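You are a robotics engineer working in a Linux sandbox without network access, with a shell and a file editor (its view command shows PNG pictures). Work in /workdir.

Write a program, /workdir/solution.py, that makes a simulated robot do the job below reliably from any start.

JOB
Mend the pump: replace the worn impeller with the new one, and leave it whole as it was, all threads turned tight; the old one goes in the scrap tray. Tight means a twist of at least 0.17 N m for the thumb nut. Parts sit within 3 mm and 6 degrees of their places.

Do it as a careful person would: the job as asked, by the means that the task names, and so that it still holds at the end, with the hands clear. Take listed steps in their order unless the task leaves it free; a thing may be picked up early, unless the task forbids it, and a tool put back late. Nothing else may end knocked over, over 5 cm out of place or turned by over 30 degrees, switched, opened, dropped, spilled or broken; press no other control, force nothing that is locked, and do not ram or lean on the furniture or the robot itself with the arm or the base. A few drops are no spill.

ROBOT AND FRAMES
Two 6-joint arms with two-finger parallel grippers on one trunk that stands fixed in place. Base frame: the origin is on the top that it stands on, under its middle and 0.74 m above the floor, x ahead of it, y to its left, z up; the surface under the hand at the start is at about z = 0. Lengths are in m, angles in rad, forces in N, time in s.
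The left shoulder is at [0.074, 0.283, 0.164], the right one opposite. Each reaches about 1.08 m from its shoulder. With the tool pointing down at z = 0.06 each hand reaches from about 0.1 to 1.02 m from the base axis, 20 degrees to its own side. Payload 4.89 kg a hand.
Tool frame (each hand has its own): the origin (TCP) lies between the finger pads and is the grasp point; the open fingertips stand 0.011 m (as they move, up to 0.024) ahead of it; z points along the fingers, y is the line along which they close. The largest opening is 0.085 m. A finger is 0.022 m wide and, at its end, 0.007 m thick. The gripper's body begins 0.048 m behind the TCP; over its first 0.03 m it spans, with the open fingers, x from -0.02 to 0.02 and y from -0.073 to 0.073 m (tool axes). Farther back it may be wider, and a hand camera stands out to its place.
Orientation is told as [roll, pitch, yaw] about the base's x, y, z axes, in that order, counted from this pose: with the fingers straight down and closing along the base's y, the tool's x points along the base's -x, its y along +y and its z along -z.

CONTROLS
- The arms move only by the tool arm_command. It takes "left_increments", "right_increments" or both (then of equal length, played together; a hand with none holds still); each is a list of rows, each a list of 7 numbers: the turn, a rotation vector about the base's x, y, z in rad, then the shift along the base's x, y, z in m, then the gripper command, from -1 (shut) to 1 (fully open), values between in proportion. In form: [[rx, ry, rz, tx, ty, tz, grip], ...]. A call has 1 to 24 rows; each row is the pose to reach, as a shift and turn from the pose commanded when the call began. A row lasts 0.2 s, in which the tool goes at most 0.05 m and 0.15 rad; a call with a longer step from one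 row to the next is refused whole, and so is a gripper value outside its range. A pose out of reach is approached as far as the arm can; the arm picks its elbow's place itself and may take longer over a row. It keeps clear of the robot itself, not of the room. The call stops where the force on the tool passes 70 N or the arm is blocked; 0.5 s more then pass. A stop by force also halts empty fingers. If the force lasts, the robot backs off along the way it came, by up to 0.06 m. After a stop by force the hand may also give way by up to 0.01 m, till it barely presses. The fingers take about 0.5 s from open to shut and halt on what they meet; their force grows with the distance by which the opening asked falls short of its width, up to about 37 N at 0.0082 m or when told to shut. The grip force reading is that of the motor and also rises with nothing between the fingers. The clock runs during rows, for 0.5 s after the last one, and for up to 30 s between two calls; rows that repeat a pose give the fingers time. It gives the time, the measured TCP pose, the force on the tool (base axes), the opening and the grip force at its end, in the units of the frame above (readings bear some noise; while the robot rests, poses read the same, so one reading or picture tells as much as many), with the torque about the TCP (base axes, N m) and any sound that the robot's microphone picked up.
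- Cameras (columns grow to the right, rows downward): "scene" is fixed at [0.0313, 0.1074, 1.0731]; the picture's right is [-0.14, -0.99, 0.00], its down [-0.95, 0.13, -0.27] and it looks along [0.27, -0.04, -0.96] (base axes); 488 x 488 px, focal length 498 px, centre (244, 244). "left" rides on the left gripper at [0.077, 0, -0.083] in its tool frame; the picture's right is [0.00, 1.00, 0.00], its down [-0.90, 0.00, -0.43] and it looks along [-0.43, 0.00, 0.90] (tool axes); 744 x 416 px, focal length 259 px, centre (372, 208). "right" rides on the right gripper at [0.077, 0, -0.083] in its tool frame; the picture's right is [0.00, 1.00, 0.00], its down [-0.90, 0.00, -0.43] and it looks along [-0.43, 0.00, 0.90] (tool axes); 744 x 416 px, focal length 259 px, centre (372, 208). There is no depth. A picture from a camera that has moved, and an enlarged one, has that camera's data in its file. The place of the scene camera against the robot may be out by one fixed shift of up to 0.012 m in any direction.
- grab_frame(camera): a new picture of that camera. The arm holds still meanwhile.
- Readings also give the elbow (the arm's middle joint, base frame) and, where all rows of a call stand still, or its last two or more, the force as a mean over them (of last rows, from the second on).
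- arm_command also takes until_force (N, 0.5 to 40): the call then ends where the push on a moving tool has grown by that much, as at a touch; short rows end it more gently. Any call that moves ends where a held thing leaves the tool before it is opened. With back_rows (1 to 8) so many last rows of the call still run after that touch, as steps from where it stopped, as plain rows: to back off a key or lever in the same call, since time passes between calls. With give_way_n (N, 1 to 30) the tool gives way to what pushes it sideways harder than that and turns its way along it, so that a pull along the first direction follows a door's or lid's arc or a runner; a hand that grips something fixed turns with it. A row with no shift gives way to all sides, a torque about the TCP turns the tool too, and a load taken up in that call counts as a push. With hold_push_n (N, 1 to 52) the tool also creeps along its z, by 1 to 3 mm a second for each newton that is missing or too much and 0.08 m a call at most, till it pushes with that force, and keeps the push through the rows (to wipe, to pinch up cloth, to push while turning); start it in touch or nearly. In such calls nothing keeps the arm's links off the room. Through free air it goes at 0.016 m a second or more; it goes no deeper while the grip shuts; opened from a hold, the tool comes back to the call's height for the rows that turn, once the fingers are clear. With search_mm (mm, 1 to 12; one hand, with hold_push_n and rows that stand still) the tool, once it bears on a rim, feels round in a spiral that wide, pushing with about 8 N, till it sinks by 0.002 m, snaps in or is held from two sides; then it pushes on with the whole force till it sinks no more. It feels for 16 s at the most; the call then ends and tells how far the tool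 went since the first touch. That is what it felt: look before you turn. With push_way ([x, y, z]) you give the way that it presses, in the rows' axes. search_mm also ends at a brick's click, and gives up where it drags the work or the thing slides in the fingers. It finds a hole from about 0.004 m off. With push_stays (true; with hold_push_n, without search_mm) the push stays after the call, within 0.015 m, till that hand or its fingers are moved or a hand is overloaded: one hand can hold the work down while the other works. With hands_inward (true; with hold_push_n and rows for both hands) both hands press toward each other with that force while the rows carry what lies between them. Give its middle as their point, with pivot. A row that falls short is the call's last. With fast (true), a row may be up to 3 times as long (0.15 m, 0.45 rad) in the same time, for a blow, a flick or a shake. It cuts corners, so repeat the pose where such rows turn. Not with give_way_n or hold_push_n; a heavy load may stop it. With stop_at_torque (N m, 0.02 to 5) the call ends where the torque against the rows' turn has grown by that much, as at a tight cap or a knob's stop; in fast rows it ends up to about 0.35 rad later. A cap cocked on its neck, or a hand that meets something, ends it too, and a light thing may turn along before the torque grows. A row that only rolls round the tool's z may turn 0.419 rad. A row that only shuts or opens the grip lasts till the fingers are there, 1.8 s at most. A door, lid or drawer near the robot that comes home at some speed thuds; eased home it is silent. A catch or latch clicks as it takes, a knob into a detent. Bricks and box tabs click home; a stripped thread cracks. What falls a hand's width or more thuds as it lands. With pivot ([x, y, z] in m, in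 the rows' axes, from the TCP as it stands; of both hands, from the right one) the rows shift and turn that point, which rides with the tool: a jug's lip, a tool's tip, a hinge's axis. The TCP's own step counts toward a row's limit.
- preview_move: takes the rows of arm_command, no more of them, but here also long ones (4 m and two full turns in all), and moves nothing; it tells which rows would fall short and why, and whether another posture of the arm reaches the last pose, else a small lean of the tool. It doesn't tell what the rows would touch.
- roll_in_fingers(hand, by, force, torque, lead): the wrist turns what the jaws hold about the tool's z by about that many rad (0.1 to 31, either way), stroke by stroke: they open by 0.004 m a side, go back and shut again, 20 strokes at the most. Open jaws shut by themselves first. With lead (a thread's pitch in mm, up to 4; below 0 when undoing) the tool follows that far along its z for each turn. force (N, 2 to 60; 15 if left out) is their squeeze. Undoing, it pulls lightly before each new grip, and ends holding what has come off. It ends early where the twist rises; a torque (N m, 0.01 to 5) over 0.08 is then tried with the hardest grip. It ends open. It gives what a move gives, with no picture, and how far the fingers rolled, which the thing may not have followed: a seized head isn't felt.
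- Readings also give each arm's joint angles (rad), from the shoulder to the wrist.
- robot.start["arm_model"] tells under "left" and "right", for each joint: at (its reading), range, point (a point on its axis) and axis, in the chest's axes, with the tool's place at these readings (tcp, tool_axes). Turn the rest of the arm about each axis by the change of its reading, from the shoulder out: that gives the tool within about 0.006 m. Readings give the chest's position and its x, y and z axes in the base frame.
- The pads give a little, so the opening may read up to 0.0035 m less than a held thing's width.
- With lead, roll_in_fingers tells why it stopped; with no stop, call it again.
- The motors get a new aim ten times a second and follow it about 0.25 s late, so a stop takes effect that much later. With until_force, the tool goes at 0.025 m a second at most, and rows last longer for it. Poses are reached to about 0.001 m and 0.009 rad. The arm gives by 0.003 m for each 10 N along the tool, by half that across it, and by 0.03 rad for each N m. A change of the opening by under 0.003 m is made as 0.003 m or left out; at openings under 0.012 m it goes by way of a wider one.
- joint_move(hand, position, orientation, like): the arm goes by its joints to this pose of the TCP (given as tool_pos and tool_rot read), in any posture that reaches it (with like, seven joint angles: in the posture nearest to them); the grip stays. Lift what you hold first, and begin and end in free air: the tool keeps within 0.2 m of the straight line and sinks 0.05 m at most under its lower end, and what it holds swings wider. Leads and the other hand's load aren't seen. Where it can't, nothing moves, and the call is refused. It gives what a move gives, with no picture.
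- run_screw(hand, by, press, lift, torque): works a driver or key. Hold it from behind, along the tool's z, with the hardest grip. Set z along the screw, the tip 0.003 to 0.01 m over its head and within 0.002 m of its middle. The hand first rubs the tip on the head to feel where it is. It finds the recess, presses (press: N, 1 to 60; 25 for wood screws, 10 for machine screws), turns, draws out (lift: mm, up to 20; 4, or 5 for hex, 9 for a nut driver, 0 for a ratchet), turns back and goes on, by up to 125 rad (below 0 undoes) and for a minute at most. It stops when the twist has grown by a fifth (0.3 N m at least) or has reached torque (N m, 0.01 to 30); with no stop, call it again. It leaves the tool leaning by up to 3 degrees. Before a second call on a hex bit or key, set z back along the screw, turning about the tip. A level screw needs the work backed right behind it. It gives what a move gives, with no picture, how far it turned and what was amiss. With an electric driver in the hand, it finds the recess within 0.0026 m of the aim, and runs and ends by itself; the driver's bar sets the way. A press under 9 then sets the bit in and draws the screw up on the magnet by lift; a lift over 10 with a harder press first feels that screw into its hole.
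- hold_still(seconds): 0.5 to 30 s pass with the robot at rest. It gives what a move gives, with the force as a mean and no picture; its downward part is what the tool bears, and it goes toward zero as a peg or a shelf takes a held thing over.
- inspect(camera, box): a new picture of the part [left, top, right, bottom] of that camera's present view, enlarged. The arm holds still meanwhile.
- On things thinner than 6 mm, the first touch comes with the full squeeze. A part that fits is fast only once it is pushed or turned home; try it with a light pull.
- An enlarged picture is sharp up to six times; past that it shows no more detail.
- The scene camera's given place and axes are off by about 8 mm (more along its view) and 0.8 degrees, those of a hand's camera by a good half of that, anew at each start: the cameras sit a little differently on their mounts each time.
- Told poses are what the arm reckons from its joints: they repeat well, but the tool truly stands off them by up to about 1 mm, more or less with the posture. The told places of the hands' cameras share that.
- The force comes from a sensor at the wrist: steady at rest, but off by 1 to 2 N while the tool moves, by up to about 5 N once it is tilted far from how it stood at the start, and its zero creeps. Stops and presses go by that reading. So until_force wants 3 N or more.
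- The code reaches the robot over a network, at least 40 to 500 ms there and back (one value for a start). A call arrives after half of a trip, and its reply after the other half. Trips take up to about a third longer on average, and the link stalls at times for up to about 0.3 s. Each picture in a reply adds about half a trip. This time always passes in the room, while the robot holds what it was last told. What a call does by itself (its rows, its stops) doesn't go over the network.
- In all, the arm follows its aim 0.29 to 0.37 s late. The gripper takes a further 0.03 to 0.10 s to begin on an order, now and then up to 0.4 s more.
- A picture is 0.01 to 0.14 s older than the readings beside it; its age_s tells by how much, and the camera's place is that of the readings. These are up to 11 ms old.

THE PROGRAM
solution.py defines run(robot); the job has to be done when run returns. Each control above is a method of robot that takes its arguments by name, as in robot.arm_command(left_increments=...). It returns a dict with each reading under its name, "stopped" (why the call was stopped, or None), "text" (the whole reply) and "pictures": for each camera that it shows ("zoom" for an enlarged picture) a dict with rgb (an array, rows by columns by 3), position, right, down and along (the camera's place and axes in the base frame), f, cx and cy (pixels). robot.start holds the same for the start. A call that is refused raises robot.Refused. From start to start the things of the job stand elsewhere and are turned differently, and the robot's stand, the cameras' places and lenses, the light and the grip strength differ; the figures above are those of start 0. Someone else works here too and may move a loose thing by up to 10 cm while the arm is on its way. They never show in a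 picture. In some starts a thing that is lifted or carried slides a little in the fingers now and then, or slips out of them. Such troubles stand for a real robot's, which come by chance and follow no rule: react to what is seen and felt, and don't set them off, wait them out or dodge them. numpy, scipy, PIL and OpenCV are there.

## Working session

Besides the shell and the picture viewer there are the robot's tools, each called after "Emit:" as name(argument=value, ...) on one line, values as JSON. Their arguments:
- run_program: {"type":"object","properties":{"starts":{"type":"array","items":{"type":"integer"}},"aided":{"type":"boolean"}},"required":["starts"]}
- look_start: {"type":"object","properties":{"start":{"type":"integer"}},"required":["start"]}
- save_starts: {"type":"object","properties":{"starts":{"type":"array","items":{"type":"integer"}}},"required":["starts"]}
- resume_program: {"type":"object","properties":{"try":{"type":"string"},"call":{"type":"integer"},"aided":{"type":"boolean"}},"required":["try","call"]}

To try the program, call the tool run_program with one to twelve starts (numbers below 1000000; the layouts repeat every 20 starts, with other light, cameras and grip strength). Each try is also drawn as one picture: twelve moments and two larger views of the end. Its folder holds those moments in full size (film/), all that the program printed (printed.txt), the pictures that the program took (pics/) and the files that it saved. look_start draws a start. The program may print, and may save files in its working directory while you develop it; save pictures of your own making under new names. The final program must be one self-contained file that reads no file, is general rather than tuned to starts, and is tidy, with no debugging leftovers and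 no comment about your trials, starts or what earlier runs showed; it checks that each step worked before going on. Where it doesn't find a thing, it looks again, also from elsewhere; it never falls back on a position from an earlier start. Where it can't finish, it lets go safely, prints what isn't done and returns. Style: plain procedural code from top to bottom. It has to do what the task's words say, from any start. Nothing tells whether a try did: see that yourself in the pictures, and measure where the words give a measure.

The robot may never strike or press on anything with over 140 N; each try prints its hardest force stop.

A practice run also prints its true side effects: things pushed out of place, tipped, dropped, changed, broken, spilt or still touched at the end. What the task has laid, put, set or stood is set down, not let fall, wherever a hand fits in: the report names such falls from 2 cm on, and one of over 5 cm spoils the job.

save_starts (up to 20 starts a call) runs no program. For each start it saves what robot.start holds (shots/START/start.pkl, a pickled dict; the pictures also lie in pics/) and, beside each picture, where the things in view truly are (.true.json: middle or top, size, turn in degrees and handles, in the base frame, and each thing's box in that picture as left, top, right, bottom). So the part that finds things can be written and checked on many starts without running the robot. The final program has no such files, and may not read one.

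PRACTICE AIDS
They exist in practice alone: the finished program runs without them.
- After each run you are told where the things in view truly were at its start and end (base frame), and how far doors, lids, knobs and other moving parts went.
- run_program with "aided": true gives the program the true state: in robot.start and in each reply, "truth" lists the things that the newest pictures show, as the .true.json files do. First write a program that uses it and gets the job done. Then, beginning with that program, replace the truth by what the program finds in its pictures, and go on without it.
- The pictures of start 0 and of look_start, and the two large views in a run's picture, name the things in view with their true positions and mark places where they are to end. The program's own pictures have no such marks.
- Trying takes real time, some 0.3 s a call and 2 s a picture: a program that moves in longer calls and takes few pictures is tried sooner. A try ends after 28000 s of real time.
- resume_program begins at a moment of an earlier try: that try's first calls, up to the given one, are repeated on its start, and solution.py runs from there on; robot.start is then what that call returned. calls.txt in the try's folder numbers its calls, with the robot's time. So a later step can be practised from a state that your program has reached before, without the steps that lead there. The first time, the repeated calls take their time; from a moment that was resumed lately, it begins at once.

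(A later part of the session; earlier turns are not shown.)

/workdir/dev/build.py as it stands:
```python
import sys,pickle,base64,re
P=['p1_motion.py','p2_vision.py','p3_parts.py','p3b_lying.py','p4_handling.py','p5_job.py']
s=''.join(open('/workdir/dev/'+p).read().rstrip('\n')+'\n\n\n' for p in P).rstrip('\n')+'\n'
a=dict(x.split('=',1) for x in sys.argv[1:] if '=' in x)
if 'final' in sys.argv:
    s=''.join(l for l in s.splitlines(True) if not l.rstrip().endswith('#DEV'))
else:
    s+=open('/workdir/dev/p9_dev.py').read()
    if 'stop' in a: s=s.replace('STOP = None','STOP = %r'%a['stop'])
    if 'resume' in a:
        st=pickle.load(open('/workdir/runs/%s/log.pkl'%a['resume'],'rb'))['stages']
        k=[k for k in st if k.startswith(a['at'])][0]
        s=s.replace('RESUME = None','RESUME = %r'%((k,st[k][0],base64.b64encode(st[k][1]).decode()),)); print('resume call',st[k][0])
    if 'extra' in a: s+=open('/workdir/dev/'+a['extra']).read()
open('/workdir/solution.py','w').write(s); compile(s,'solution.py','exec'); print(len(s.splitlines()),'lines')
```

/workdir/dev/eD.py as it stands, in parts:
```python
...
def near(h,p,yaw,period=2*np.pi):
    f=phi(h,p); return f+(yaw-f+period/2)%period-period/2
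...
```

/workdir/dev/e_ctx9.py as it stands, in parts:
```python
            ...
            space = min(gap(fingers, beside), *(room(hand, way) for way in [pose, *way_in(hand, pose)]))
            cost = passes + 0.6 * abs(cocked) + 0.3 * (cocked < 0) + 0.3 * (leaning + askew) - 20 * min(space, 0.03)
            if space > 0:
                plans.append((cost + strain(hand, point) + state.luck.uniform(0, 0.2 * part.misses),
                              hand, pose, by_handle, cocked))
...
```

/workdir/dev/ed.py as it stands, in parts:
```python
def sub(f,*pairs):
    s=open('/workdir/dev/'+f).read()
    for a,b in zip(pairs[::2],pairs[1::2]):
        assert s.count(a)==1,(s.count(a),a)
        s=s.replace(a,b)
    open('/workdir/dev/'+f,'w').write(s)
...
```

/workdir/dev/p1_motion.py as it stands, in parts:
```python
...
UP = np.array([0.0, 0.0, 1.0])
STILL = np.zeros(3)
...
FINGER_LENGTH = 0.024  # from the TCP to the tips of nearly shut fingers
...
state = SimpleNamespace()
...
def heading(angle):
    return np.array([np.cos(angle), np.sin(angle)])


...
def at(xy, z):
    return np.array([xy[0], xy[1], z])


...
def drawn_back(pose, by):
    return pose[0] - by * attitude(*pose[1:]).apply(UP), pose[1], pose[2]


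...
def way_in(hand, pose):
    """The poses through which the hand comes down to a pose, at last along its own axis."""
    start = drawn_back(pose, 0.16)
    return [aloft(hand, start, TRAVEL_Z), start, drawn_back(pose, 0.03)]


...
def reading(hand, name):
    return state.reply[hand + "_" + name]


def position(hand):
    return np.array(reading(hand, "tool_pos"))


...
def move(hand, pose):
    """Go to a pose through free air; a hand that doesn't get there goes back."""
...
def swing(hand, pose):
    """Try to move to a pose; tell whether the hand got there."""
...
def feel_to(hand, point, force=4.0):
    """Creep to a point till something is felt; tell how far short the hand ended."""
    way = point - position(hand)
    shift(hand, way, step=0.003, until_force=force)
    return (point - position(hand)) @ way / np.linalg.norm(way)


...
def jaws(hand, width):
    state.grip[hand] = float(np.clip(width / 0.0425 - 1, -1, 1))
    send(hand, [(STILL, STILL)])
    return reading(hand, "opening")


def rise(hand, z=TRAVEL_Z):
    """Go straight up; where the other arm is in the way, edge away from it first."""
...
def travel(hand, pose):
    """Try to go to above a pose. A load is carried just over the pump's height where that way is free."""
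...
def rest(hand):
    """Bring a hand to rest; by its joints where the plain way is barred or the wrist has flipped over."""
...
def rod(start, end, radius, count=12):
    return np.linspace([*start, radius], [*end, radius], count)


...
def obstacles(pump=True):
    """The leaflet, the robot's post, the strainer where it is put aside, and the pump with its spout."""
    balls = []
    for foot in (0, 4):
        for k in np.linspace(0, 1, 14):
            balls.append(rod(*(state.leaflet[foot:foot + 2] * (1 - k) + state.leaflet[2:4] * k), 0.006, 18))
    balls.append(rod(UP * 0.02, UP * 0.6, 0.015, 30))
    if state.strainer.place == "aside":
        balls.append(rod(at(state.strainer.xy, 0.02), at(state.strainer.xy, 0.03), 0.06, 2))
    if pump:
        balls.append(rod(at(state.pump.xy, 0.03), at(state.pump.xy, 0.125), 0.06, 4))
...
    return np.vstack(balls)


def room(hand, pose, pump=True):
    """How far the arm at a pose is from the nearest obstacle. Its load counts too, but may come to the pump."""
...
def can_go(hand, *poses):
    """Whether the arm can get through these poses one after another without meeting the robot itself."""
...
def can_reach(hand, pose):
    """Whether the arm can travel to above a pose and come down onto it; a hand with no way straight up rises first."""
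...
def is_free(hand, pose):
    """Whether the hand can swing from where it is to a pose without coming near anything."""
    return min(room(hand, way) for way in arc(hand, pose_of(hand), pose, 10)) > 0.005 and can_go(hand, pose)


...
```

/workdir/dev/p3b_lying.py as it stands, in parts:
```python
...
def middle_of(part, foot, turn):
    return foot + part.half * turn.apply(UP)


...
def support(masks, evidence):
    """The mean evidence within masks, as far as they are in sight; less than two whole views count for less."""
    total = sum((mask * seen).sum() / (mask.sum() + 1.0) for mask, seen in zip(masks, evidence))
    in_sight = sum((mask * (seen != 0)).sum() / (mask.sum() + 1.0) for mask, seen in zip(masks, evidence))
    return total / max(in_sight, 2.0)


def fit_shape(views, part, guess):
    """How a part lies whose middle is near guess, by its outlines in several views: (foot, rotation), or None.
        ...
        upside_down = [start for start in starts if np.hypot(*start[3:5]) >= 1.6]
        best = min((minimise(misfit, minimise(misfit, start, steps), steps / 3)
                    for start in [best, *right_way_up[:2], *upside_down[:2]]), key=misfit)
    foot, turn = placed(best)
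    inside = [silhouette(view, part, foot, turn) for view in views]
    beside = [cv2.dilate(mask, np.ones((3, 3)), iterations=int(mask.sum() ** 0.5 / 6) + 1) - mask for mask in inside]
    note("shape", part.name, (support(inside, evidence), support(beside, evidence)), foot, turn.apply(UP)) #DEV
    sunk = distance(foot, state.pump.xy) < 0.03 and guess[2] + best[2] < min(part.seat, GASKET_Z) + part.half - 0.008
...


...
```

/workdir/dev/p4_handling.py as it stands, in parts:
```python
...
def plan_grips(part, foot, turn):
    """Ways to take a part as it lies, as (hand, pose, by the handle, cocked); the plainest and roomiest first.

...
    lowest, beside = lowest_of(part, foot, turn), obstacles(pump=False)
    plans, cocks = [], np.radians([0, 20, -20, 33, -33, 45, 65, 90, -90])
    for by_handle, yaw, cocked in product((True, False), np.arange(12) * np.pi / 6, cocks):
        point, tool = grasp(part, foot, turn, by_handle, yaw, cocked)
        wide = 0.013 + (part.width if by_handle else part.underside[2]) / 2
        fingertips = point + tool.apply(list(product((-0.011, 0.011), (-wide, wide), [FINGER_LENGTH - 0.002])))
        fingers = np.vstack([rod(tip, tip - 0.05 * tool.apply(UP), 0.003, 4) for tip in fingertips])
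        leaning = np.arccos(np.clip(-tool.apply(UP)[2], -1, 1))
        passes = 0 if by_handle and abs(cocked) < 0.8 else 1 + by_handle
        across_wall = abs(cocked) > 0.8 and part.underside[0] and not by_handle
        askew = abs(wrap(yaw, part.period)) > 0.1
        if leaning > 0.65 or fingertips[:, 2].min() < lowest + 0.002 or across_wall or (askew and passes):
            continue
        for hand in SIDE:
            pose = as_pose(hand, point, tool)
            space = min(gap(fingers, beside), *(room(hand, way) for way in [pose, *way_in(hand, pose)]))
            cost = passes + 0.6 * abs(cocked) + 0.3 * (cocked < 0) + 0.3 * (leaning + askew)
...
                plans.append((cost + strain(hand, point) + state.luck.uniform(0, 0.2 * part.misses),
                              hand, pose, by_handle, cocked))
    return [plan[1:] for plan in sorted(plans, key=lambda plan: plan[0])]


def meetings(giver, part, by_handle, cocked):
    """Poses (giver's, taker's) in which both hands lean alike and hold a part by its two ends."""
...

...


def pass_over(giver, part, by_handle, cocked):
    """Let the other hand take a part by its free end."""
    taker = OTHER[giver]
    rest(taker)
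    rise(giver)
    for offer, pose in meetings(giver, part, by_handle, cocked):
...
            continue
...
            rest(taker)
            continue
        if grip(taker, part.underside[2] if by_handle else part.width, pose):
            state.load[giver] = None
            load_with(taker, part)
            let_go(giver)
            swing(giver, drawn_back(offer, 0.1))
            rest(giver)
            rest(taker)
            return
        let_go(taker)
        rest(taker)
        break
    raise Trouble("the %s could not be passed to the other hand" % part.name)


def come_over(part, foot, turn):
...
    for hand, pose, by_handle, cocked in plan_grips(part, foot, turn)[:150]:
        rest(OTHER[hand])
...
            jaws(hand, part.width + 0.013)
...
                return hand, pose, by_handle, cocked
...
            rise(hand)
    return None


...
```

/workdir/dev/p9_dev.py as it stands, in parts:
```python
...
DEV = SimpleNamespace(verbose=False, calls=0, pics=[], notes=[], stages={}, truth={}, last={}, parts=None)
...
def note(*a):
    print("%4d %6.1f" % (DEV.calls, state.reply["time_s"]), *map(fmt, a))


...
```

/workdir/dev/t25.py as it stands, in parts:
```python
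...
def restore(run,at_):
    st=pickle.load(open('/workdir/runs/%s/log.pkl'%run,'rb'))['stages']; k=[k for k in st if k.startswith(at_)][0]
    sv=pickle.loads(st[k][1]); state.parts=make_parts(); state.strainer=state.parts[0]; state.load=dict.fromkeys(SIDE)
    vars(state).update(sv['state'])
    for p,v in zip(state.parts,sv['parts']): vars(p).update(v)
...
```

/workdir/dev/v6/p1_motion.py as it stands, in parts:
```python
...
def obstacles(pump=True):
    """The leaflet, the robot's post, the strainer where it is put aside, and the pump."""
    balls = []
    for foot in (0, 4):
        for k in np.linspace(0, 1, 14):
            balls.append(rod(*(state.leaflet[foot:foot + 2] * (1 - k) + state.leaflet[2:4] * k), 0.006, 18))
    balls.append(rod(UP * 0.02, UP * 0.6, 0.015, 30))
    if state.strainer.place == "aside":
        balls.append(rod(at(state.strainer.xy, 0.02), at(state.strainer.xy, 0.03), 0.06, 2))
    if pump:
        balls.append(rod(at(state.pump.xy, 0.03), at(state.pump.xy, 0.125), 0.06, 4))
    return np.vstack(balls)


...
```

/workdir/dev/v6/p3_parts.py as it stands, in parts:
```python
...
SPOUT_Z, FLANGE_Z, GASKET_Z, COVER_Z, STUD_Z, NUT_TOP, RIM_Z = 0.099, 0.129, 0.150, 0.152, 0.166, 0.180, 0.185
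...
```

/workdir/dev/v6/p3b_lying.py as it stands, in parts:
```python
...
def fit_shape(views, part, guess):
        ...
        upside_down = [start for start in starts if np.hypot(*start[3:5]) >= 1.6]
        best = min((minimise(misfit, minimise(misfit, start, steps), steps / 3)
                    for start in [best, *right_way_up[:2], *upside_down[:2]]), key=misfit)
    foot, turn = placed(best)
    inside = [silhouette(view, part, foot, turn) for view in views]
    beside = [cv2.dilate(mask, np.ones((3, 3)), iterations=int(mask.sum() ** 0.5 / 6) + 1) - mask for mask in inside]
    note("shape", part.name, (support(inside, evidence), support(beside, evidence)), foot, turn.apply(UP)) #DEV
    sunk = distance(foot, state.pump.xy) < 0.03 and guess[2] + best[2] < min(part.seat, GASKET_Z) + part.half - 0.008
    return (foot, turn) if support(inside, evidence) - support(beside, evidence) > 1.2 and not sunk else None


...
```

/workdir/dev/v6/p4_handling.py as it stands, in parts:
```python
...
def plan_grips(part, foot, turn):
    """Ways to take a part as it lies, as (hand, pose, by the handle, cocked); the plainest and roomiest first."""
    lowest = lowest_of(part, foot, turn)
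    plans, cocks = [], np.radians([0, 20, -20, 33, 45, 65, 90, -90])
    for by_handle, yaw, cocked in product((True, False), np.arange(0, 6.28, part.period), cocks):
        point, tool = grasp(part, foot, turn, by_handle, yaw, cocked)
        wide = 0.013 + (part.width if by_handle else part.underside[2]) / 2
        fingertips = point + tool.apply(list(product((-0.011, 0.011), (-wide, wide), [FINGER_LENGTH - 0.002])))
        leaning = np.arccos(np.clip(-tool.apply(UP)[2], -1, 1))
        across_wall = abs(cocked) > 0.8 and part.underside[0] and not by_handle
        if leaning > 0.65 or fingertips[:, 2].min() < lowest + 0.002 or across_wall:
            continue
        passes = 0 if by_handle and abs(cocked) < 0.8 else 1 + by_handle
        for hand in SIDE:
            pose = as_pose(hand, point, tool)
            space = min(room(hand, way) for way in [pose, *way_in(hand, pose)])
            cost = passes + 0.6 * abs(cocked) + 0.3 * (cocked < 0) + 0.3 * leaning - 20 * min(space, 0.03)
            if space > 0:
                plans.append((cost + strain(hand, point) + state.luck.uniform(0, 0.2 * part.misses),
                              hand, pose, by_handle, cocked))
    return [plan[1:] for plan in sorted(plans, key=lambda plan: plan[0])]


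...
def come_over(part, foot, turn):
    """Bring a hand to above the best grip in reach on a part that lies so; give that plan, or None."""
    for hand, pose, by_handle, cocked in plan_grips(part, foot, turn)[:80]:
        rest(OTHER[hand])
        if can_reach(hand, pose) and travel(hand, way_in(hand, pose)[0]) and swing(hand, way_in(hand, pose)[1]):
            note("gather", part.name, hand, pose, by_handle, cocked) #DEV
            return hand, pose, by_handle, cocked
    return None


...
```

```bash
cd /workdir/dev; cat > e_ctx9b.py <<'E'
from ed import *
f='p4_handling.py'
sub(f,
'''def pass_over(giver, part, by_handle, cocked):
''','''def come_to_meet(hand, *poses):
    """Swing to the first pose if the way through all is free; tell whether the wrist is still off its stop there."""
    there = is_free(hand, poses[0]) and can_go(hand, *poses) and swing(hand, poses[0])
    return there and abs(reading(hand, "joint angles")[6]) < 3.0


def pass_over(giver, part, by_handle, cocked):
''',
'''    rest(taker)
    rise(giver)
    for offer, pose in meetings(giver, part, by_handle, cocked):
        start = drawn_back(pose, 0.1)
        if not (min(room(giver, offer), room(taker, pose)) > 0.03 and is_free(giver, offer) and swing(giver, offer)):
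            continue
        if not (is_free(taker, start) and can_go(taker, start, pose) and swing(taker, start)):
            continue
''','''    rest(taker)
    rise(giver)
    for offer, pose in meetings(giver, part, by_handle, cocked):
        if not (min(room(giver, offer), room(taker, pose)) > 0.03 and come_to_meet(giver, offer)):
            continue
        if not come_to_meet(taker, drawn_back(pose, 0.1), pose):
            rest(taker)
            continue
''',
'''    """Ways to take a part as it lies, as (hand, pose, by the handle, cocked); the plainest and roomiest first."""
''','''    """Ways to take a part as it lies, as (hand, pose, by the handle, cocked); the plainest and roomiest first.

    With each miss, less is kept of the margin that the balls leave round the obstacles."""
''',
'''            cost = passes + 0.6 * abs(cocked) + 0.3 * (cocked < 0) + 0.3 * (leaning + askew) - 20 * min(space, 0.03)
            if space > 0:
''','''            cost = passes + 0.6 * abs(cocked) + 0.3 * (cocked < 0) + 0.3 * (leaning + askew)
            cost -= 20 * min(space, 0.03) + 100 * min(space, 0.0)
            if space > -0.005 * min(part.misses, 4):
''',
'''    """Bring a hand to above the best grip in reach on a part that lies so; give that plan, or None."""
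''','''    """Feel a hand down to just over the best grip in reach on a part that lies so; give that plan, or None."""
''',
'''        if can_reach(hand, pose) and travel(hand, way_in(hand, pose)[0]) and swing(hand, way_in(hand, pose)[1]):
            note("gather", part.name, hand, pose, by_handle, cocked) #DEV
            return hand, pose, by_handle, cocked
''','''        top, start, near = way_in(hand, pose)
        if can_reach(hand, pose) and travel(hand, top) and swing(hand, start):
            note("gather", part.name, hand, pose, by_handle, cocked, room(hand, pose)) #DEV
            jaws(hand, part.width + 0.013)
            if feel_to(hand, near[0]) < 0.003:
                return hand, pose, by_handle, cocked
            note("felt", position(hand), reading(hand, "wrist_force")) #DEV
            move(hand, start)
            rise(hand)
''')
sub('p3b_lying.py',
'''    return (foot, turn) if support(inside, evidence) - support(beside, evidence) > 1.2 and not sunk else None
''','''    if support(inside, evidence) - support(beside, evidence) > 1.2 and not sunk:
        return foot, turn
    doubted, part.doubt = part.doubt.any(), STILL
    return fit_shape(views, part, guess) if doubted else None
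''')
sub('p1_motion.py',
'''the strainer where it is put aside, and the pump."""''','''the strainer where it is put aside, and the pump with its spout."""''',
'''        balls.append(rod(at(state.pump.xy, 0.03), at(state.pump.xy, 0.125), 0.06, 4))
''','''        balls.append(rod(at(state.pump.xy, 0.03), at(state.pump.xy, 0.125), 0.06, 4))
        balls.append([[*state.pump.xy + 0.062 * heading(state.pump.heading + np.pi / 2), SPOUT_Z, 0.012]])
''')
E
python3 e_ctx9b.py; python3 build.py
cat > t45.py <<'E'
from t25 import *
CASES=[('035_start124','tighten the second',2,(0.1978,0.0833),(0.1757,0.1564,0),(0,0,1),None),
('035_start137','undo the second',2,(0.1834,0.0343),(0.1445,0.0934,0),(0,0,1),None),
('035_start126','lift off',3,(0.3322,0.0618),(0.421,0.0813,0),(0,0,1),-114),
('035_start133','tighten the second',2,(0.2535,0.0091),(0.3114,-0.0336,0.0104),(-0.9637,-0.2606,0),None)]
for run,st,k,pump,foot0,axis,yaw in CASES:
  for misses in range(5):
    restore(run,st); part=state.parts[k]; state.pump.xy=np.array(pump); axis=np.array(axis,float); axis/=np.linalg.norm(axis); part.misses=misses
    if yaw is not None: part.heading=np.radians(yaw)
    length=at(heading(part.heading),0)
    across=np.cross(axis,length if abs(axis[2])==1 else -UP); across/=np.linalg.norm(across)
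    sq=Rotation.from_matrix(np.c_[np.cross(across,axis),across,axis]); foot=np.array(foot0,float)
    P=plan_grips(part,foot,sq)
    part.xy=middle_of(part,foot,sq)[:2]
    Q=plan_grips(part,at(part.xy,0.003+FINGER_LENGTH-part.hold),Rotation.from_rotvec(UP*part.heading))
    f=lambda P:' '.join('%s%d/%d:%d'%(h[0],int(np.degrees(p[1])),int(round(np.degrees(c))),1000*room(h,p)) for h,p,bh,c in P[:22])
    print(run[4:],misses,len(P),f(P),'| fetch',len(Q), f(Q) if not P else '')
E
OMP_NUM_THREADS=1 python3 t45.py
```

```text
2020 lines
start124 0 10 l-59/-33:26 l-59/-20:8 l-89/-20:8 r-59/-20:8 r-89/-20:8 l-29/-33:9 l-119/-33:6 r-29/-33:9 r240/-33:6 l-89/-33:24 | fetch 9 
start124 1 10 l-59/-33:26 r-59/-20:8 l-89/-20:8 l-59/-20:8 r-89/-20:8 l-29/-33:9 l-119/-33:6 l-89/-33:24 r-29/-33:9 r240/-33:6 | fetch 12 
start124 2 14 l-89/-20:8 l-59/-20:8 l-59/-33:26 r-59/-20:8 r-29/-33:9 r-89/-20:8 l-89/-33:24 r240/-33:6 l-119/-33:6 l-29/-33:9 l-29/-20:-5 r-29/-20:-5 l-119/-20:-7 r240/-20:-7 | fetch 14 
start124 3 20 l-59/-33:26 l-59/-20:8 r-89/-20:8 r-59/-20:8 l-29/-33:9 l-89/-20:8 l-119/-33:6 l-89/-33:24 r240/-33:6 r-29/-33:9 r-29/-20:-5 l-29/-20:-5 r240/-20:-7 l-119/-20:-7 l120/33:-14 r90/33:-14 l90/33:-14 l0/-33:-13 r-89/-33:24 r0/-33:-13 | fetch 17 
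start124 4 32 l-59/-33:26 l-59/-20:8 r-59/-20:8 l-29/-33:9 l-89/-20:8 l-119/-33:6 r-29/-33:9 r-89/-20:8 l-89/-33:24 r240/-33:6 r240/-20:-7 r-29/-20:-5 l-29/-20:-5 l-119/-20:-7 l90/33:-14 l120/33:-14 l-209/33:-18 r90/33:-14 l60/33:-18 r210/-33:-16 l0/-33:-13 r180/33:-19 | fetch 22 
start137 0 8 r-59/-33:24 l-59/-33:24 r-59/-20:3 l-30/-33:14 l-59/-20:3 r-90/-33:10 r-30/-33:9 l-90/-33:10 | fetch 9 
start137 1 13 r-59/-33:24 l-59/-33:24 l-30/-33:14 r-59/-20:3 r-90/-33:10 l-30/-20:0 l-59/-20:3 r-30/-33:9 l-90/-33:10 r-30/-20:0 l-90/-20:-4 r-90/-20:-4 l0/-33:-4 | fetch 13 
start137 2 15 l-59/-33:24 r-59/-33:24 l-30/-33:14 l-30/-20:0 r-90/-33:10 r-59/-20:3 r-30/-33:9 l-90/-33:10 l-59/-20:3 r-30/-20:0 r-90/-20:-4 l0/-33:-4 l-90/-20:-4 l-120/-33:-9 r239/-33:-9 | fetch 15 
start137 3 15 l-59/-33:24 l-30/-33:14 l-30/-20:0 r-59/-33:24 r-90/-33:10 r-59/-20:3 l-90/-33:10 r-30/-33:9 r-30/-20:0 l-59/-20:3 r-90/-20:-4 l0/-33:-4 l-90/-20:-4 l-120/-33:-9 r239/-33:-9 | fetch 15 
start137 4 18 r-59/-33:24 r-59/-20:3 r-90/-33:10 l-30/-33:14 r-30/-33:9 l-59/-33:24 r-30/-20:0 l-59/-20:3 l-90/-33:10 l-30/-20:0 l0/-33:-4 l-90/-20:-4 r-90/-20:-4 l-120/-33:-9 r239/-33:-9 l0/-20:-18 l120/33:-17 r119/33:-17 | fetch 16 
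start126 0 0  | fetch 0 
start126 1 2 l-113/-20:-2 r-113/-20:-2 | fetch 2 
start126 2 8 l-113/-20:-2 r-113/-20:-2 l35/33:-6 l-24/33:-8 r36/33:-6 l-83/-33:-9 r-23/33:-8 r-84/-33:-9 | fetch 8 
start126 3 20 l-113/-20:-2 r-113/-20:-2 r66/33:-10 r36/33:-6 l35/33:-6 l-24/33:-8 l65/33:-10 l-54/33:-11 l96/33:-10 l-174/0:-13 l-83/-33:-9 l-203/0:-13 r156/0:-13 r215/0:-13 r-23/33:-8 l-144/0:-13 r96/33:-10 r185/0:-13 r-54/33:-11 r-84/-33:-9 | fetch 20 
start126 4 28 l-113/-20:-2 r-113/-20:-2 r-23/33:-8 l65/33:-10 l35/33:-6 r156/0:-13 l-24/33:-8 l-144/0:-13 r36/33:-6 l-203/0:-13 l-83/-33:-9 r215/0:-13 r-54/33:-11 r185/0:-13 l-174/0:-13 l-54/33:-11 l96/33:-10 r66/33:-10 r96/33:-10 r-84/-33:-9 l5/33:-15 l-54/20:-19 | fetch 28 
start133 0 0  | fetch 4 l-210/-33:6 r149/-33:6 l119/-33:5 r119/-33:5
start133 1 0  | fetch 8 l119/-33:5 l-210/-33:6 r149/-33:6 r119/-33:5 l-180/-33:0 r89/-33:0 r179/-33:0 l89/-33:0
start133 2 2 r195/65:-8 l-164/65:-8 | fetch 8 
start133 3 2 r195/65:-8 l-164/65:-8 | fetch 12 
start133 4 2 r195/65:-8 l-164/65:-8 | fetch 16 
```

```bash
cd /workdir/dev; python3 build.py final; awk 'length>120' ../solution.py | head; python3 build.py extra=x7.py
```

```text
1881 lines
2047 lines
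```

Emit:
run_program(starts=[124,133,135,137,126,132,136,138,139,117,118,119], aided=true)

```text
start 124: the program ran to its end; ended at 3420 s after 2007 calls; force stops 0; side effects: none; picture: runs/037_start124/film.png
truly, at the start (base frame, m): roof cooler pump middle [0.204, 0.083, 0.083], turned -88.0 degrees; new impeller middle [0.276, 0.347, 0.021], turned 109.0 degrees; pump cover middle [0.197, 0.083, 0.159], turned -88.0 degrees; thumb nut middle [0.196, 0.119, 0.167], turned -88.0 degrees; thumb nut middle [0.198, 0.047, 0.167], turned -88.0 degrees; pump strainer middle [0.197, 0.083, 0.167], turned -88.0 degrees; scrap top [0.31, -0.196, 0.004], turned -94.0 degrees; pump leaflet middle [0.564, 0.049, 0.133], turned -89.0 degrees; scrap tray middle [0.31, -0.196, 0.011], turned -94.0 degrees
truly, at the end (base frame, m): roof cooler pump middle [0.204, 0.084, 0.083], turned -87.0 degrees; new impeller middle [0.197, 0.083, 0.149], turned -66.0 degrees; pump cover middle [0.197, 0.084, 0.159], turned -88.0 degrees; thumb nut middle [0.196, 0.12, 0.167], turned 5.0 degrees; thumb nut middle [0.199, 0.048, 0.167], turned 119.0 degrees; pump strainer middle [0.197, 0.084, 0.167], turned 78.0 degrees; worn impeller middle [0.312, -0.192, 0.016], turned 85.0 degrees; scrap top [0.31, -0.196, 0.004], turned -94.0 degrees
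Trouble plan: ['put the cover', 'put the worn', 'tighten the first']
Trouble: the nut slipped out of the fingers.
Trouble: the worn impeller slipped out of the fingers.
Trouble: the cover slipped out of the fingers.
Trouble: the nut slipped out of the fingers.
Trouble: the nut slipped out of the fingers.
Trouble: the strainer slipped out of the fingers.
The pump is mended.
END 2007 3419.3 3978

start 133: the program ran to its end; ended at 2618 s after 1881 calls; force stops 0; side effects: none; picture: runs/037_start133/film.png
truly, at the start (base frame, m): roof cooler pump middle [0.257, 0.005, 0.083], turned -138.0 degrees; new impeller middle [0.306, 0.23, 0.021], turned 106.0 degrees; pump cover middle [0.253, 0.01, 0.159], turned -138.0 degrees; thumb nut middle [0.28, 0.033, 0.167], turned -138.0 degrees; pump strainer middle [0.253, 0.01, 0.167], turned -138.0 degrees; scrap top [0.392, -0.185, 0.004], turned -76.0 degrees; pump leaflet middle [0.575, 0.151, 0.133], turned -90.0 degrees; spares board middle [0.292, 0.288, 0.01], turned -107.0 degrees; scrap tray middle [0.392, -0.185, 0.011], turned -76.0 degrees
truly, at the end (base frame, m): roof cooler pump middle [0.257, 0.005, 0.083], turned -138.0 degrees; new impeller middle [0.253, 0.009, 0.149], turned 85.0 degrees; pump cover middle [0.253, 0.01, 0.159], turned -137.0 degrees; thumb nut middle [0.28, 0.034, 0.167], turned 20.0 degrees; thumb nut middle [0.227, -0.015, 0.167], turned -105.0 degrees; pump strainer middle [0.253, 0.01, 0.167], turned -138.0 degrees; worn impeller middle [0.389, -0.181, 0.016], turned 148.0 degrees; scrap top [0.392, -0.185, 0.004], turned -76.0 degrees
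Trouble plan: ['put the worn', 'tighten the second', 'fit the new']
Trouble: the worn impeller slipped out of the fingers.
Trouble: the new impeller slipped out of the fingers.
Trouble: the nut slipped out of the fingers.
Trouble: the nut could not be passed to the other hand.
The pump is mended.
END 1881 2617.8 3279

start 135: the program ran to its end; ended at 2930 s after 1846 calls; force stops 1, the hardest at 70 N; side effects: none; picture: runs/037_start135/film.png
truly, at the start (base frame, m): roof cooler pump middle [0.177, 0.059, 0.083], turned -45.0 degrees; new impeller middle [0.21, 0.294, 0.021], turned -46.0 degrees; pump cover middle [0.173, 0.054, 0.159], turned -45.0 degrees; thumb nut middle [0.147, 0.08, 0.167], turned -45.0 degrees; thumb nut middle [0.198, 0.029, 0.167], turned -45.0 degrees; pump strainer middle [0.173, 0.054, 0.167], turned -45.0 degrees; scrap top [0.312, -0.224, 0.004], turned -119.0 degrees; pump leaflet middle [0.565, 0.079, 0.133], turned -90.0 degrees; spares board middle [0.304, 0.394, 0.01], turned -93.0 degrees
truly, at the end (base frame, m): roof cooler pump middle [0.179, 0.058, 0.083], turned -48.0 degrees; new impeller middle [0.174, 0.053, 0.149], turned -125.0 degrees; pump cover middle [0.174, 0.054, 0.159], turned -48.0 degrees; thumb nut middle [0.15, 0.081, 0.167], turned 93.0 degrees; thumb nut middle [0.198, 0.027, 0.167], turned 8.0 degrees; pump strainer middle [0.174, 0.054, 0.167], turned -48.0 degrees; worn impeller middle [0.312, -0.218, 0.016], turned -90.0 degrees; scrap top [0.312, -0.224, 0.004], turned -119.0 degrees
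Trouble plan: ['tighten the second', 'put the cover', 'lift off the cover']
Trouble: the cover slipped out of the fingers.
Trouble: the cover slipped out of the fingers.
Trouble: the nut slipped out of the fingers.
The pump is mended.
END 1846 2930.0 3562

start 137: the program ran to its end; ended at 2989 s after 2221 calls; force stops 6, the hardest at 70 N; side effects: none; picture: runs/037_start137/film.png
truly, at the start (base frame, m): roof cooler pump middle [0.187, 0.037, 0.083], turned -66.0 degrees; new impeller middle [0.173, 0.269, 0.021], turned -158.0 degrees; pump cover middle [0.182, 0.035, 0.159], turned -66.0 degrees; thumb nut middle [0.167, 0.068, 0.167], turned -66.0 degrees; thumb nut middle [0.196, 0.002, 0.167], turned -66.0 degrees; pump strainer middle [0.182, 0.035, 0.167], turned -66.0 degrees; scrap top [0.264, -0.194, 0.004], turned -109.0 degrees; pump leaflet middle [0.573, 0.023, 0.133], turned -93.0 degrees
truly, at the end (base frame, m): roof cooler pump middle [0.187, 0.038, 0.083], turned -64.0 degrees; new impeller middle [0.173, 0.269, 0.021], turned -158.0 degrees; pump cover middle [0.089, 0.027, 0.009], turned -64.0 degrees; thumb nut middle [0.341, -0.359, 0.013], turned 118.0 degrees; thumb nut middle [0.4, -0.28, 0.013], turned -48.0 degrees; pump strainer middle [0.381, -0.06, 0.036], turned -66.0 degrees; worn impeller middle [0.181, 0.036, 0.149], turned -64.0 degrees; scrap top [0.264, -0.194, 0.004], turned -109.0 degrees
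Trouble plan: ['undo the first nut', 'lift off the cover', 'undo the second']
Trouble: the nut slipped out of the fingers.
Trouble: the cover slipped out of the fingers.
Trouble: the cover could not be taken.
Trouble: the cover could not be taken.
Trouble: the cover could not be taken.
Trouble: the cover could not be taken.
Not done: lift off the cover; put the worn impeller in the scrap tray; fit the new impeller; put the cover back; tighten the second nut; tighten the first nut; snap the strai

start 126: the program ran to its end; ended at 2074 s after 1501 calls; force stops 0; side effects: none; picture: runs/037_start126/film.png
truly, at the start (base frame, m): roof cooler pump middle [0.336, 0.056, 0.083], turned -132.0 degrees; new impeller middle [0.335, 0.263, 0.021], turned -171.0 degrees; pump cover middle [0.331, 0.06, 0.159], turned -132.0 degrees; thumb nut middle [0.355, 0.087, 0.167], turned -132.0 degrees; pump strainer middle [0.331, 0.06, 0.167], turned -132.0 degrees; pump leaflet middle [0.557, 0.082, 0.133], turned -90.0 degrees; scrap tray middle [0.279, -0.224, 0.011], turned -103.0 degrees
truly, at the end (base frame, m): roof cooler pump middle [0.334, 0.054, 0.083], turned -133.0 degrees; new impeller middle [0.329, 0.059, 0.149], turned -117.0 degrees; pump cover middle [0.329, 0.058, 0.159], turned -132.0 degrees; thumb nut middle [0.354, 0.085, 0.167], turned -35.0 degrees; thumb nut middle [0.305, 0.032, 0.167], turned 134.0 degrees; pump strainer middle [0.329, 0.059, 0.167], turned -133.0 degrees; worn impeller middle [0.279, -0.218, 0.016], turned 60.0 degrees; scrap top [0.279, -0.224, 0.004], turned -103.0 degrees
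Trouble plan: ['fit the new', 'put the worn', 'undo the second']
Trouble: the nut slipped out of the fingers.
Trouble: the worn impeller slipped out of the fingers.
Trouble: the new impeller slipped out of the fingers.
The pump is mended.
END 1501 2074.2 2842

start 132: the program ran to its end; ended at 2010 s after 1435 calls; force stops 0; side effects: none; picture: runs/037_start132/film.png
truly, at the start (base frame, m): roof cooler pump middle [0.182, 0.009, 0.083], turned -72.0 degrees; new impeller middle [0.249, 0.192, 0.019], turned -95.0 degrees; pump cover middle [0.176, 0.007, 0.159], turned -72.0 degrees; thumb nut middle [0.165, 0.041, 0.167], turned -72.0 degrees; thumb nut middle [0.188, -0.027, 0.167], turned -72.0 degrees; pump strainer middle [0.176, 0.007, 0.167], turned -72.0 degrees; scrap top [0.33, -0.212, 0.004], turned -69.0 degrees; pump leaflet middle [0.56, 0.079, 0.133], turned -95.0 degrees
truly, at the end (base frame, m): roof cooler pump middle [0.183, 0.008, 0.083], turned -70.0 degrees; new impeller middle [0.177, 0.006, 0.149], turned -8.0 degrees; pump cover middle [0.176, 0.007, 0.159], turned -70.0 degrees; thumb nut middle [0.164, 0.04, 0.167], turned 11.0 degrees; thumb nut middle [0.189, -0.028, 0.167], turned -117.0 degrees; pump strainer middle [0.176, 0.006, 0.167], turned -70.0 degrees; worn impeller middle [0.325, -0.205, 0.016], turned -60.0 degrees; scrap top [0.33, -0.212, 0.004], turned -69.0 degrees
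Trouble plan: ['fit the new', 'undo the second', 'undo the first nut']
Trouble: the nut slipped out of the fingers.
Trouble: the nut slipped out of the fingers.
Trouble: the new impeller slipped out of the fingers.
The pump is mended.
END 1435 2009.6 2818

start 136: the program ran to its end; ended at 2388 s after 1708 calls; force stops 0; side effects: none; picture: runs/037_start136/film.png
truly, at the start (base frame, m): roof cooler pump middle [0.328, 0.017, 0.083], turned -101.0 degrees; new impeller middle [0.188, 0.295, 0.021], turned -95.0 degrees; pump cover middle [0.322, 0.019, 0.159], turned -101.0 degrees; thumb nut middle [0.328, 0.054, 0.167], turned -101.0 degrees; thumb nut middle [0.315, -0.017, 0.167], turned -101.0 degrees; pump strainer middle [0.322, 0.019, 0.167], turned -101.0 degrees; scrap top [0.282, -0.165, 0.004], turned -72.0 degrees; pump leaflet middle [0.558, 0.041, 0.133], turned -86.0 degrees; scrap tray middle [0.282, -0.165, 0.011], turned -72.0 degrees
truly, at the end (base frame, m): roof cooler pump middle [0.33, 0.022, 0.083], turned -91.0 degrees; new impeller middle [0.324, 0.023, 0.149], turned -67.0 degrees; pump cover middle [0.323, 0.022, 0.159], turned 90.0 degrees; thumb nut middle [0.324, 0.058, 0.167], turned -154.0 degrees; thumb nut middle [0.323, -0.014, 0.167], turned -7.0 degrees; pump strainer middle [0.324, 0.022, 0.167], turned -91.0 degrees; worn impeller middle [0.28, -0.16, 0.016], turned -58.0 degrees; scrap top [0.282, -0.165, 0.004], turned -72.0 degrees
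Trouble plan: ['tighten the first', 'lift off the cover', 'undo the second']
Trouble: the nut slipped out of the fingers.
Trouble: the cover slipped out of the fingers.
Trouble: the nut slipped out of the fingers.
The pump is mended.
END 1708 2388.2 3073

start 138: the program ran to its end; ended at 1858 s after 1503 calls; force stops 0; side effects: none; picture: runs/037_start138/film.png
truly, at the start (base frame, m): roof cooler pump middle [0.188, 0.087, 0.083], turned -112.0 degrees; new impeller middle [0.249, 0.298, 0.021], turned -157.0 degrees; pump cover middle [0.182, 0.089, 0.159], turned -112.0 degrees; thumb nut middle [0.195, 0.122, 0.167], turned -112.0 degrees; thumb nut middle [0.168, 0.056, 0.167], turned -112.0 degrees; pump strainer middle [0.182, 0.089, 0.167], turned -112.0 degrees; scrap top [0.343, -0.169, 0.004], turned -101.0 degrees; pump leaflet middle [0.564, 0.123, 0.133], turned -92.0 degrees; scrap tray middle [0.343, -0.169, 0.011], turned -101.0 degrees
truly, at the end (base frame, m): roof cooler pump middle [0.187, 0.085, 0.083], turned -115.0 degrees; new impeller middle [0.181, 0.088, 0.149], turned -92.0 degrees; pump cover middle [0.182, 0.088, 0.159], turned -115.0 degrees; thumb nut middle [0.197, 0.121, 0.167], turned 168.0 degrees; thumb nut middle [0.166, 0.056, 0.167], turned -96.0 degrees; pump strainer middle [0.182, 0.088, 0.167], turned -114.0 degrees; worn impeller middle [0.34, -0.164, 0.016], turned -61.0 degrees; scrap top [0.343, -0.169, 0.004], turned -101.0 degrees
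Trouble plan: ['put the worn', 'tighten the second', 'tighten the first']
Trouble: the worn impeller slipped out of the fingers.
Trouble: the nut slipped out of the fingers.
Trouble: the nut slipped out of the fingers.
The pump is mended.
END 1503 1858.3 2573

start 139: the program ran to its end; ended at 2137 s after 1643 calls; force stops 0; side effects: none; picture: runs/037_start139/film.png
truly, at the start (base frame, m): roof cooler pump middle [0.288, 0.074, 0.083], turned -98.0 degrees; new impeller middle [0.18, 0.206, 0.017], turned -151.0 degrees; pump cover middle [0.282, 0.075, 0.159], turned -98.0 degrees; thumb nut middle [0.287, 0.111, 0.167], turned -98.0 degrees; thumb nut middle [0.277, 0.039, 0.167], turned -98.0 degrees; pump strainer middle [0.282, 0.075, 0.167], turned -98.0 degrees; scrap top [0.369, -0.198, 0.004], turned -75.0 degrees; pump leaflet middle [0.578, 0.061, 0.133], turned -91.0 degrees; scrap tray middle [0.369, -0.198, 0.011], turned -75.0 degrees
truly, at the end (base frame, m): roof cooler pump middle [0.287, 0.074, 0.083], turned -99.0 degrees; new impeller middle [0.28, 0.075, 0.149], turned -81.0 degrees; pump cover middle [0.28, 0.074, 0.159], turned -100.0 degrees; thumb nut middle [0.286, 0.11, 0.167], turned -79.0 degrees; thumb nut middle [0.274, 0.039, 0.167], turned -111.0 degrees; pump strainer middle [0.28, 0.075, 0.167], turned -99.0 degrees; worn impeller middle [0.366, -0.195, 0.016], turned -81.0 degrees; scrap top [0.369, -0.198, 0.004], turned -75.0 degrees
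Trouble plan: ['tighten the second', 'fit the new', 'put the worn']
Trouble: the worn impeller slipped out of the fingers.
Trouble: the new impeller slipped out of the fingers.
Trouble: the nut slipped out of the fingers.
The pump is mended.
END 1643 2136.5 2871

start 117: the program ran to its end; ended at 2099 s after 1611 calls; force stops 0; side effects: none; picture: runs/037_start117/film.png
truly, at the start (base frame, m): roof cooler pump middle [0.187, 0.038, 0.083], turned -66.0 degrees; new impeller middle [0.173, 0.269, 0.021], turned -158.0 degrees; pump cover middle [0.182, 0.035, 0.159], turned -66.0 degrees; thumb nut middle [0.167, 0.068, 0.167], turned -66.0 degrees; pump strainer middle [0.182, 0.035, 0.167], turned -66.0 degrees; scrap top [0.265, -0.194, 0.004], turned -109.0 degrees; pump leaflet middle [0.573, 0.023, 0.133], turned -93.0 degrees
truly, at the end (base frame, m): roof cooler pump middle [0.187, 0.037, 0.083], turned -68.0 degrees; new impeller middle [0.182, 0.035, 0.149], turned -47.0 degrees; pump cover middle [0.181, 0.034, 0.159], turned -67.0 degrees; thumb nut middle [0.168, 0.068, 0.167], turned -147.0 degrees; thumb nut middle [0.195, 0.001, 0.167], turned -144.0 degrees; pump strainer middle [0.181, 0.034, 0.167], turned -68.0 degrees
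Trouble plan: ['lift off the cover', 'undo the second', 'put the cover']
Trouble: the nut slipped out of the fingers.
Trouble: the cover slipped out of the fingers.
Trouble: the cover slipped out of the fingers.
The pump is mended.
END 1611 2098.8 2900

start 118: the program ran to its end; ended at 2241 s after 1710 calls; force stops 0; side effects: none; picture: runs/037_start118/film.png
truly, at the start (base frame, m): roof cooler pump middle [0.188, 0.087, 0.083], turned -112.0 degrees; new impeller middle [0.249, 0.298, 0.021], turned -157.0 degrees; pump cover middle [0.182, 0.089, 0.159], turned -112.0 degrees; thumb nut middle [0.195, 0.122, 0.167], turned -112.0 degrees; thumb nut middle [0.168, 0.056, 0.167], turned -112.0 degrees; pump strainer middle [0.182, 0.089, 0.167], turned -112.0 degrees; scrap top [0.343, -0.169, 0.004], turned -101.0 degrees; pump leaflet middle [0.564, 0.123, 0.133], turned -92.0 degrees; spares board middle [0.291, 0.375, 0.01], turned -77.0 degrees
truly, at the end (base frame, m): roof cooler pump middle [0.188, 0.087, 0.083], turned -113.0 degrees; new impeller middle [0.182, 0.09, 0.149], turned -59.0 degrees; pump cover middle [0.182, 0.09, 0.159], turned 66.0 degrees; thumb nut middle [0.196, 0.123, 0.167], turned -40.0 degrees; thumb nut middle [0.168, 0.057, 0.167], turned -81.0 degrees; pump strainer middle [0.182, 0.09, 0.167], turned -113.0 degrees; worn impeller middle [0.348, -0.164, 0.016], turned -172.0 degrees; scrap top [0.343, -0.169, 0.004], turned -101.0 degrees
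Trouble plan: ['put the cover', 'undo the first nut', 'put the worn']
Trouble: the nut slipped out of the fingers.
Trouble: the worn impeller slipped out of the fingers.
Trouble: the cover slipped out of the fingers.
Trouble: the cover slipped out of the fingers.
Trouble: the nut slipped out of the fingers.
The pump is mended.
END 1710 2241.4 3027

start 119: the program ran to its end; ended at 2520 s after 1526 calls; force stops 0; side effects: none; picture: runs/037_start119/film.png
truly, at the start (base frame, m): roof cooler pump middle [0.288, 0.074, 0.083], turned -98.0 degrees; new impeller middle [0.18, 0.206, 0.017], turned -151.0 degrees; pump cover middle [0.282, 0.075, 0.159], turned -98.0 degrees; pump strainer middle [0.282, 0.075, 0.167], turned -98.0 degrees; scrap top [0.369, -0.198, 0.004], turned -75.0 degrees; pump leaflet middle [0.578, 0.061, 0.133], turned -91.0 degrees; scrap tray middle [0.369, -0.198, 0.011], turned -75.0 degrees
truly, at the end (base frame, m): roof cooler pump middle [0.288, 0.071, 0.083], turned -104.0 degrees; new impeller middle [0.282, 0.073, 0.149], turned -18.0 degrees; pump cover middle [0.282, 0.072, 0.159], turned -105.0 degrees; thumb nut middle [0.291, 0.107, 0.167], turned 170.0 degrees; thumb nut middle [0.273, 0.038, 0.167], turned 170.0 degrees; pump strainer middle [0.282, 0.073, 0.167], turned -105.0 degrees; worn impeller middle [0.369, -0.192, 0.016], turned -90.0 degrees; scrap top [0.369, -0.198, 0.004], turned -75.0 degrees
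Trouble plan: ['undo the first nut', 'put the cover', 'undo the second']
Trouble: the nut slipped out of the fingers.
Trouble: the nut slipped out of the fingers.
Trouble: the cover slipped out of the fingers.
The pump is mended.
END 1526 2519.7 3180
```

```bash
cd /workdir/runs; for s in 135 137; do echo == $s; grep -v -e '^  File' -e '^    ' -e Traceback -e locate -e spin -e 'run_path' -e preview 037_start$s/notes.txt | grep -B5 -A3 "STOPPED.*force" | cut -c1-260 | head -48; done; echo; grep -c "felt" 037_*/notes.txt
```

```text
== 135
1172 1843.1 fetch out nut 3.22e-05
1185 1854.5 gather nut left ([0.1421 0.1306 0.0292] 0.002002 [ 0.0012 -0.576   0.    ]) True -0.576 -0.01205
1207 1892.0 likely nut 0.614 [0.155 0.13  0.015]
1217 1911.3 shape nut (0.7763 -0.7706) [0.1463 0.1197 0.0133] [ 0.5691  0.822  -0.0225]
1227 1938.7 gather nut left ([0.1619 0.1422 0.0296] -2.176 [-0.0185  0.0128  0.    ]) True 1.571 -0.01611
1232 1949.0 STOPPED stopped in row 6 (left hand): the force on the tool passed its limit at 70 N (the readings are from after the stop); the commanded pose is now the measured one
1250 1978.5 likely nut 0.6918 [0.155 0.135 0.015]
1265 2003.8 shape nut (0.702 -0.6142) [0.1559 0.1412 0.0287] [ 0.0059 -0.3362 -0.9418]
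1265 2003.8 fetch out nut 0.000397
== 137
 855 1053.2 gather cover left ([0.0883 0.0279 0.0271] -0.5966 [-0. -0.  0.]) True 0 -0.01197
 878 1085.6 likely cover 0.3489 [0.085 0.025 0.011]
 890 1097.8 shape cover (0.8809 -0.6843) [0.088  0.0276 0.0005] [0.0071 0.0126 0.9999]
 890 1097.8 fetch out cover 4.954e-05
 902 1118.5 gather cover left ([0.0881 0.0278 0.027 ] 0.9909 [ 0. -0.  0.]) True 0 -0.01741
 904 1119.6 STOPPED stopped in row 17 (left hand): the force on the tool passed its limit at 70 N (the readings are from after the stop); the commanded pose is now the measured one
 904 1123.9 felt [0.0883 0.028  0.1088] (2.5 2.4 0.7)
 919 1138.2 gather cover right ([0.0881 0.0278 0.027 ] 0.9909 [ 0. -0.  0.]) True 0 -0.01741
 921 1143.8 felt [0.0884 0.0277 0.1081] (0.1 -0.2 0.4)
--
1310 1702.5 felt [0.0881 0.0276 0.1081] (-0.1 0.4 -0.4)
1319 1716.7 gather cover left ([0.0879 0.0276 0.031 ] 0.9956 [ 0. -0.  0.]) True 0 -0.01777
1321 1722.9 felt [0.0885 0.0271 0.1082] (0.2 0.9 1)
1325 1729.9 fetch out cover 5.507e-05
1329 1738.0 gather cover right ([0.0879 0.0276 0.0271] -0.5752 [-0. -0.  0.]) True 0 -0.0115
1337 1749.8 STOPPED stopped in row 4 (right hand): the force on the tool passed its limit at 70 N (the readings are from after the stop); the commanded pose is now the measured one
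1352 1764.4 likely cover 0.3465 [0.085 0.025 0.011]
1364 1776.7 shape cover (0.8445 -0.7043) [0.0889 0.0277 0.0009] [-0.0122  0.0135  0.9998]
1374 1797.4 gather cover left ([0.0888 0.0278 0.0309] 0.9586 [ 0. -0.  0.]) True 0 -0.01774
--
1546 2044.9 likely cover 0.3282 [0.09  0.025 0.011]
1558 2057.1 shape cover (0.8795 -0.7016) [0.088  0.0285 0.0003] [-0.0063  0.0029  1.    ]
1569 2078.0 gather cover left ([0.0879 0.0285 0.0303] 0.9693 [ 0. -0.  0.]) True 0 -0.01741
1571 2083.8 felt [0.0881 0.0279 0.1083] (-0.7 0.6 1.9)
1589 2098.6 gather cover right ([0.0879 0.0285 0.0303] 0.9693 [ 0. -0.  0.]) True 0 -0.01741
1591 2099.9 STOPPED stopped in row 17 (right hand): the force on the tool passed its limit at 70 N (the readings are from after the stop); the commanded pose is now the measured one
1591 2104.2 felt [0.0883 0.0281 0.1083] (-0.6 0.2 -0.7)
1595 2111.3 fetch out cover 2.591e-05
1598 2117.8 gather cover left ([0.0879 0.0285 0.027 ] -0.6015 [-0. -0.  0.]) True 0 -0.01162
--
1646 2189.2 felt [0.0881 0.0284 0.1081] (-0.4 -0.1 -0.9)
1652 2196.6 gather cover right ([0.0881 0.028  0.027 ] -0.5919 [-0. -0.  0.]) True 0 -0.01172
1671 2219.6 likely cover 0.3631 [0.085 0.025 0.011]
1683 2231.5 shape cover (0.8945 -0.6835) [0.0881 0.0279 0.0003] [0.001  0.0064 1.    ]
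1693 2252.2 gather cover right ([0.0881 0.028  0.0303] 0.9739 [ 0. -0.  0.]) True 0 -0.01749
1695 2253.3 STOPPED stopped in row 17 (right hand): the force on the tool passed its limit at 70 N (the readings are from after the stop); the commanded pose is now the measured one
1695 2257.7 felt [0.0886 0.0283 0.1081] (-1.2 0.4 -1.4)
1704 2271.7 gather cover right ([0.0881 0.028  0.0303] -0.5969 [-0. -0.  0.]) True 0 -0.01195
1725 2297.2 likely cover 0.3451 [0.085 0.025 0.011]
--
1911 2551.8 shape cover (0.6587 -0.6283) [0.0917 0.0208 0.0182] [ 0.0115 -0.0006 -0.9999]
1917 2565.0 fetch out cover 3.495e-06
1921 2572.6 gather cover right ([0.0918 0.0208 0.027 ] 0.9299 [ 0. -0.  0.]) True 0 -0.01651
1923 2579.0 felt [0.0916 0.0207 0.0879] (-1.1 0.1 -1.6)
1931 2593.0 gather cover right ([0.0918 0.0208 0.027 ] -0.6409 [-0. -0.  0.]) True 0 -0.01755
1933 2593.9 STOPPED stopped in row 17 (right hand): the force on the tool passed its limit at 70 N (the readings are from after the stop); the commanded pose is now the measured one
1933 2598.1 felt [0.0919 0.0206 0.1083] (-0.1 0.6 -1.6)
1941 2611.4 gather cover left ([0.0918 0.0208 0.027 ] -0.6409 [-0. -0.  0.]) True 0 -0.01755

037_start117/notes.txt:0
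037_start118/notes.txt:0
037_start119/notes.txt:0
037_start124/notes.txt:0
037_start126/notes.txt:0
037_start132/notes.txt:0
037_start133/notes.txt:0
037_start135/notes.txt:0
037_start136/notes.txt:0
037_start137/notes.txt:33
037_start138/notes.txt:0
037_start139/notes.txt:0
```

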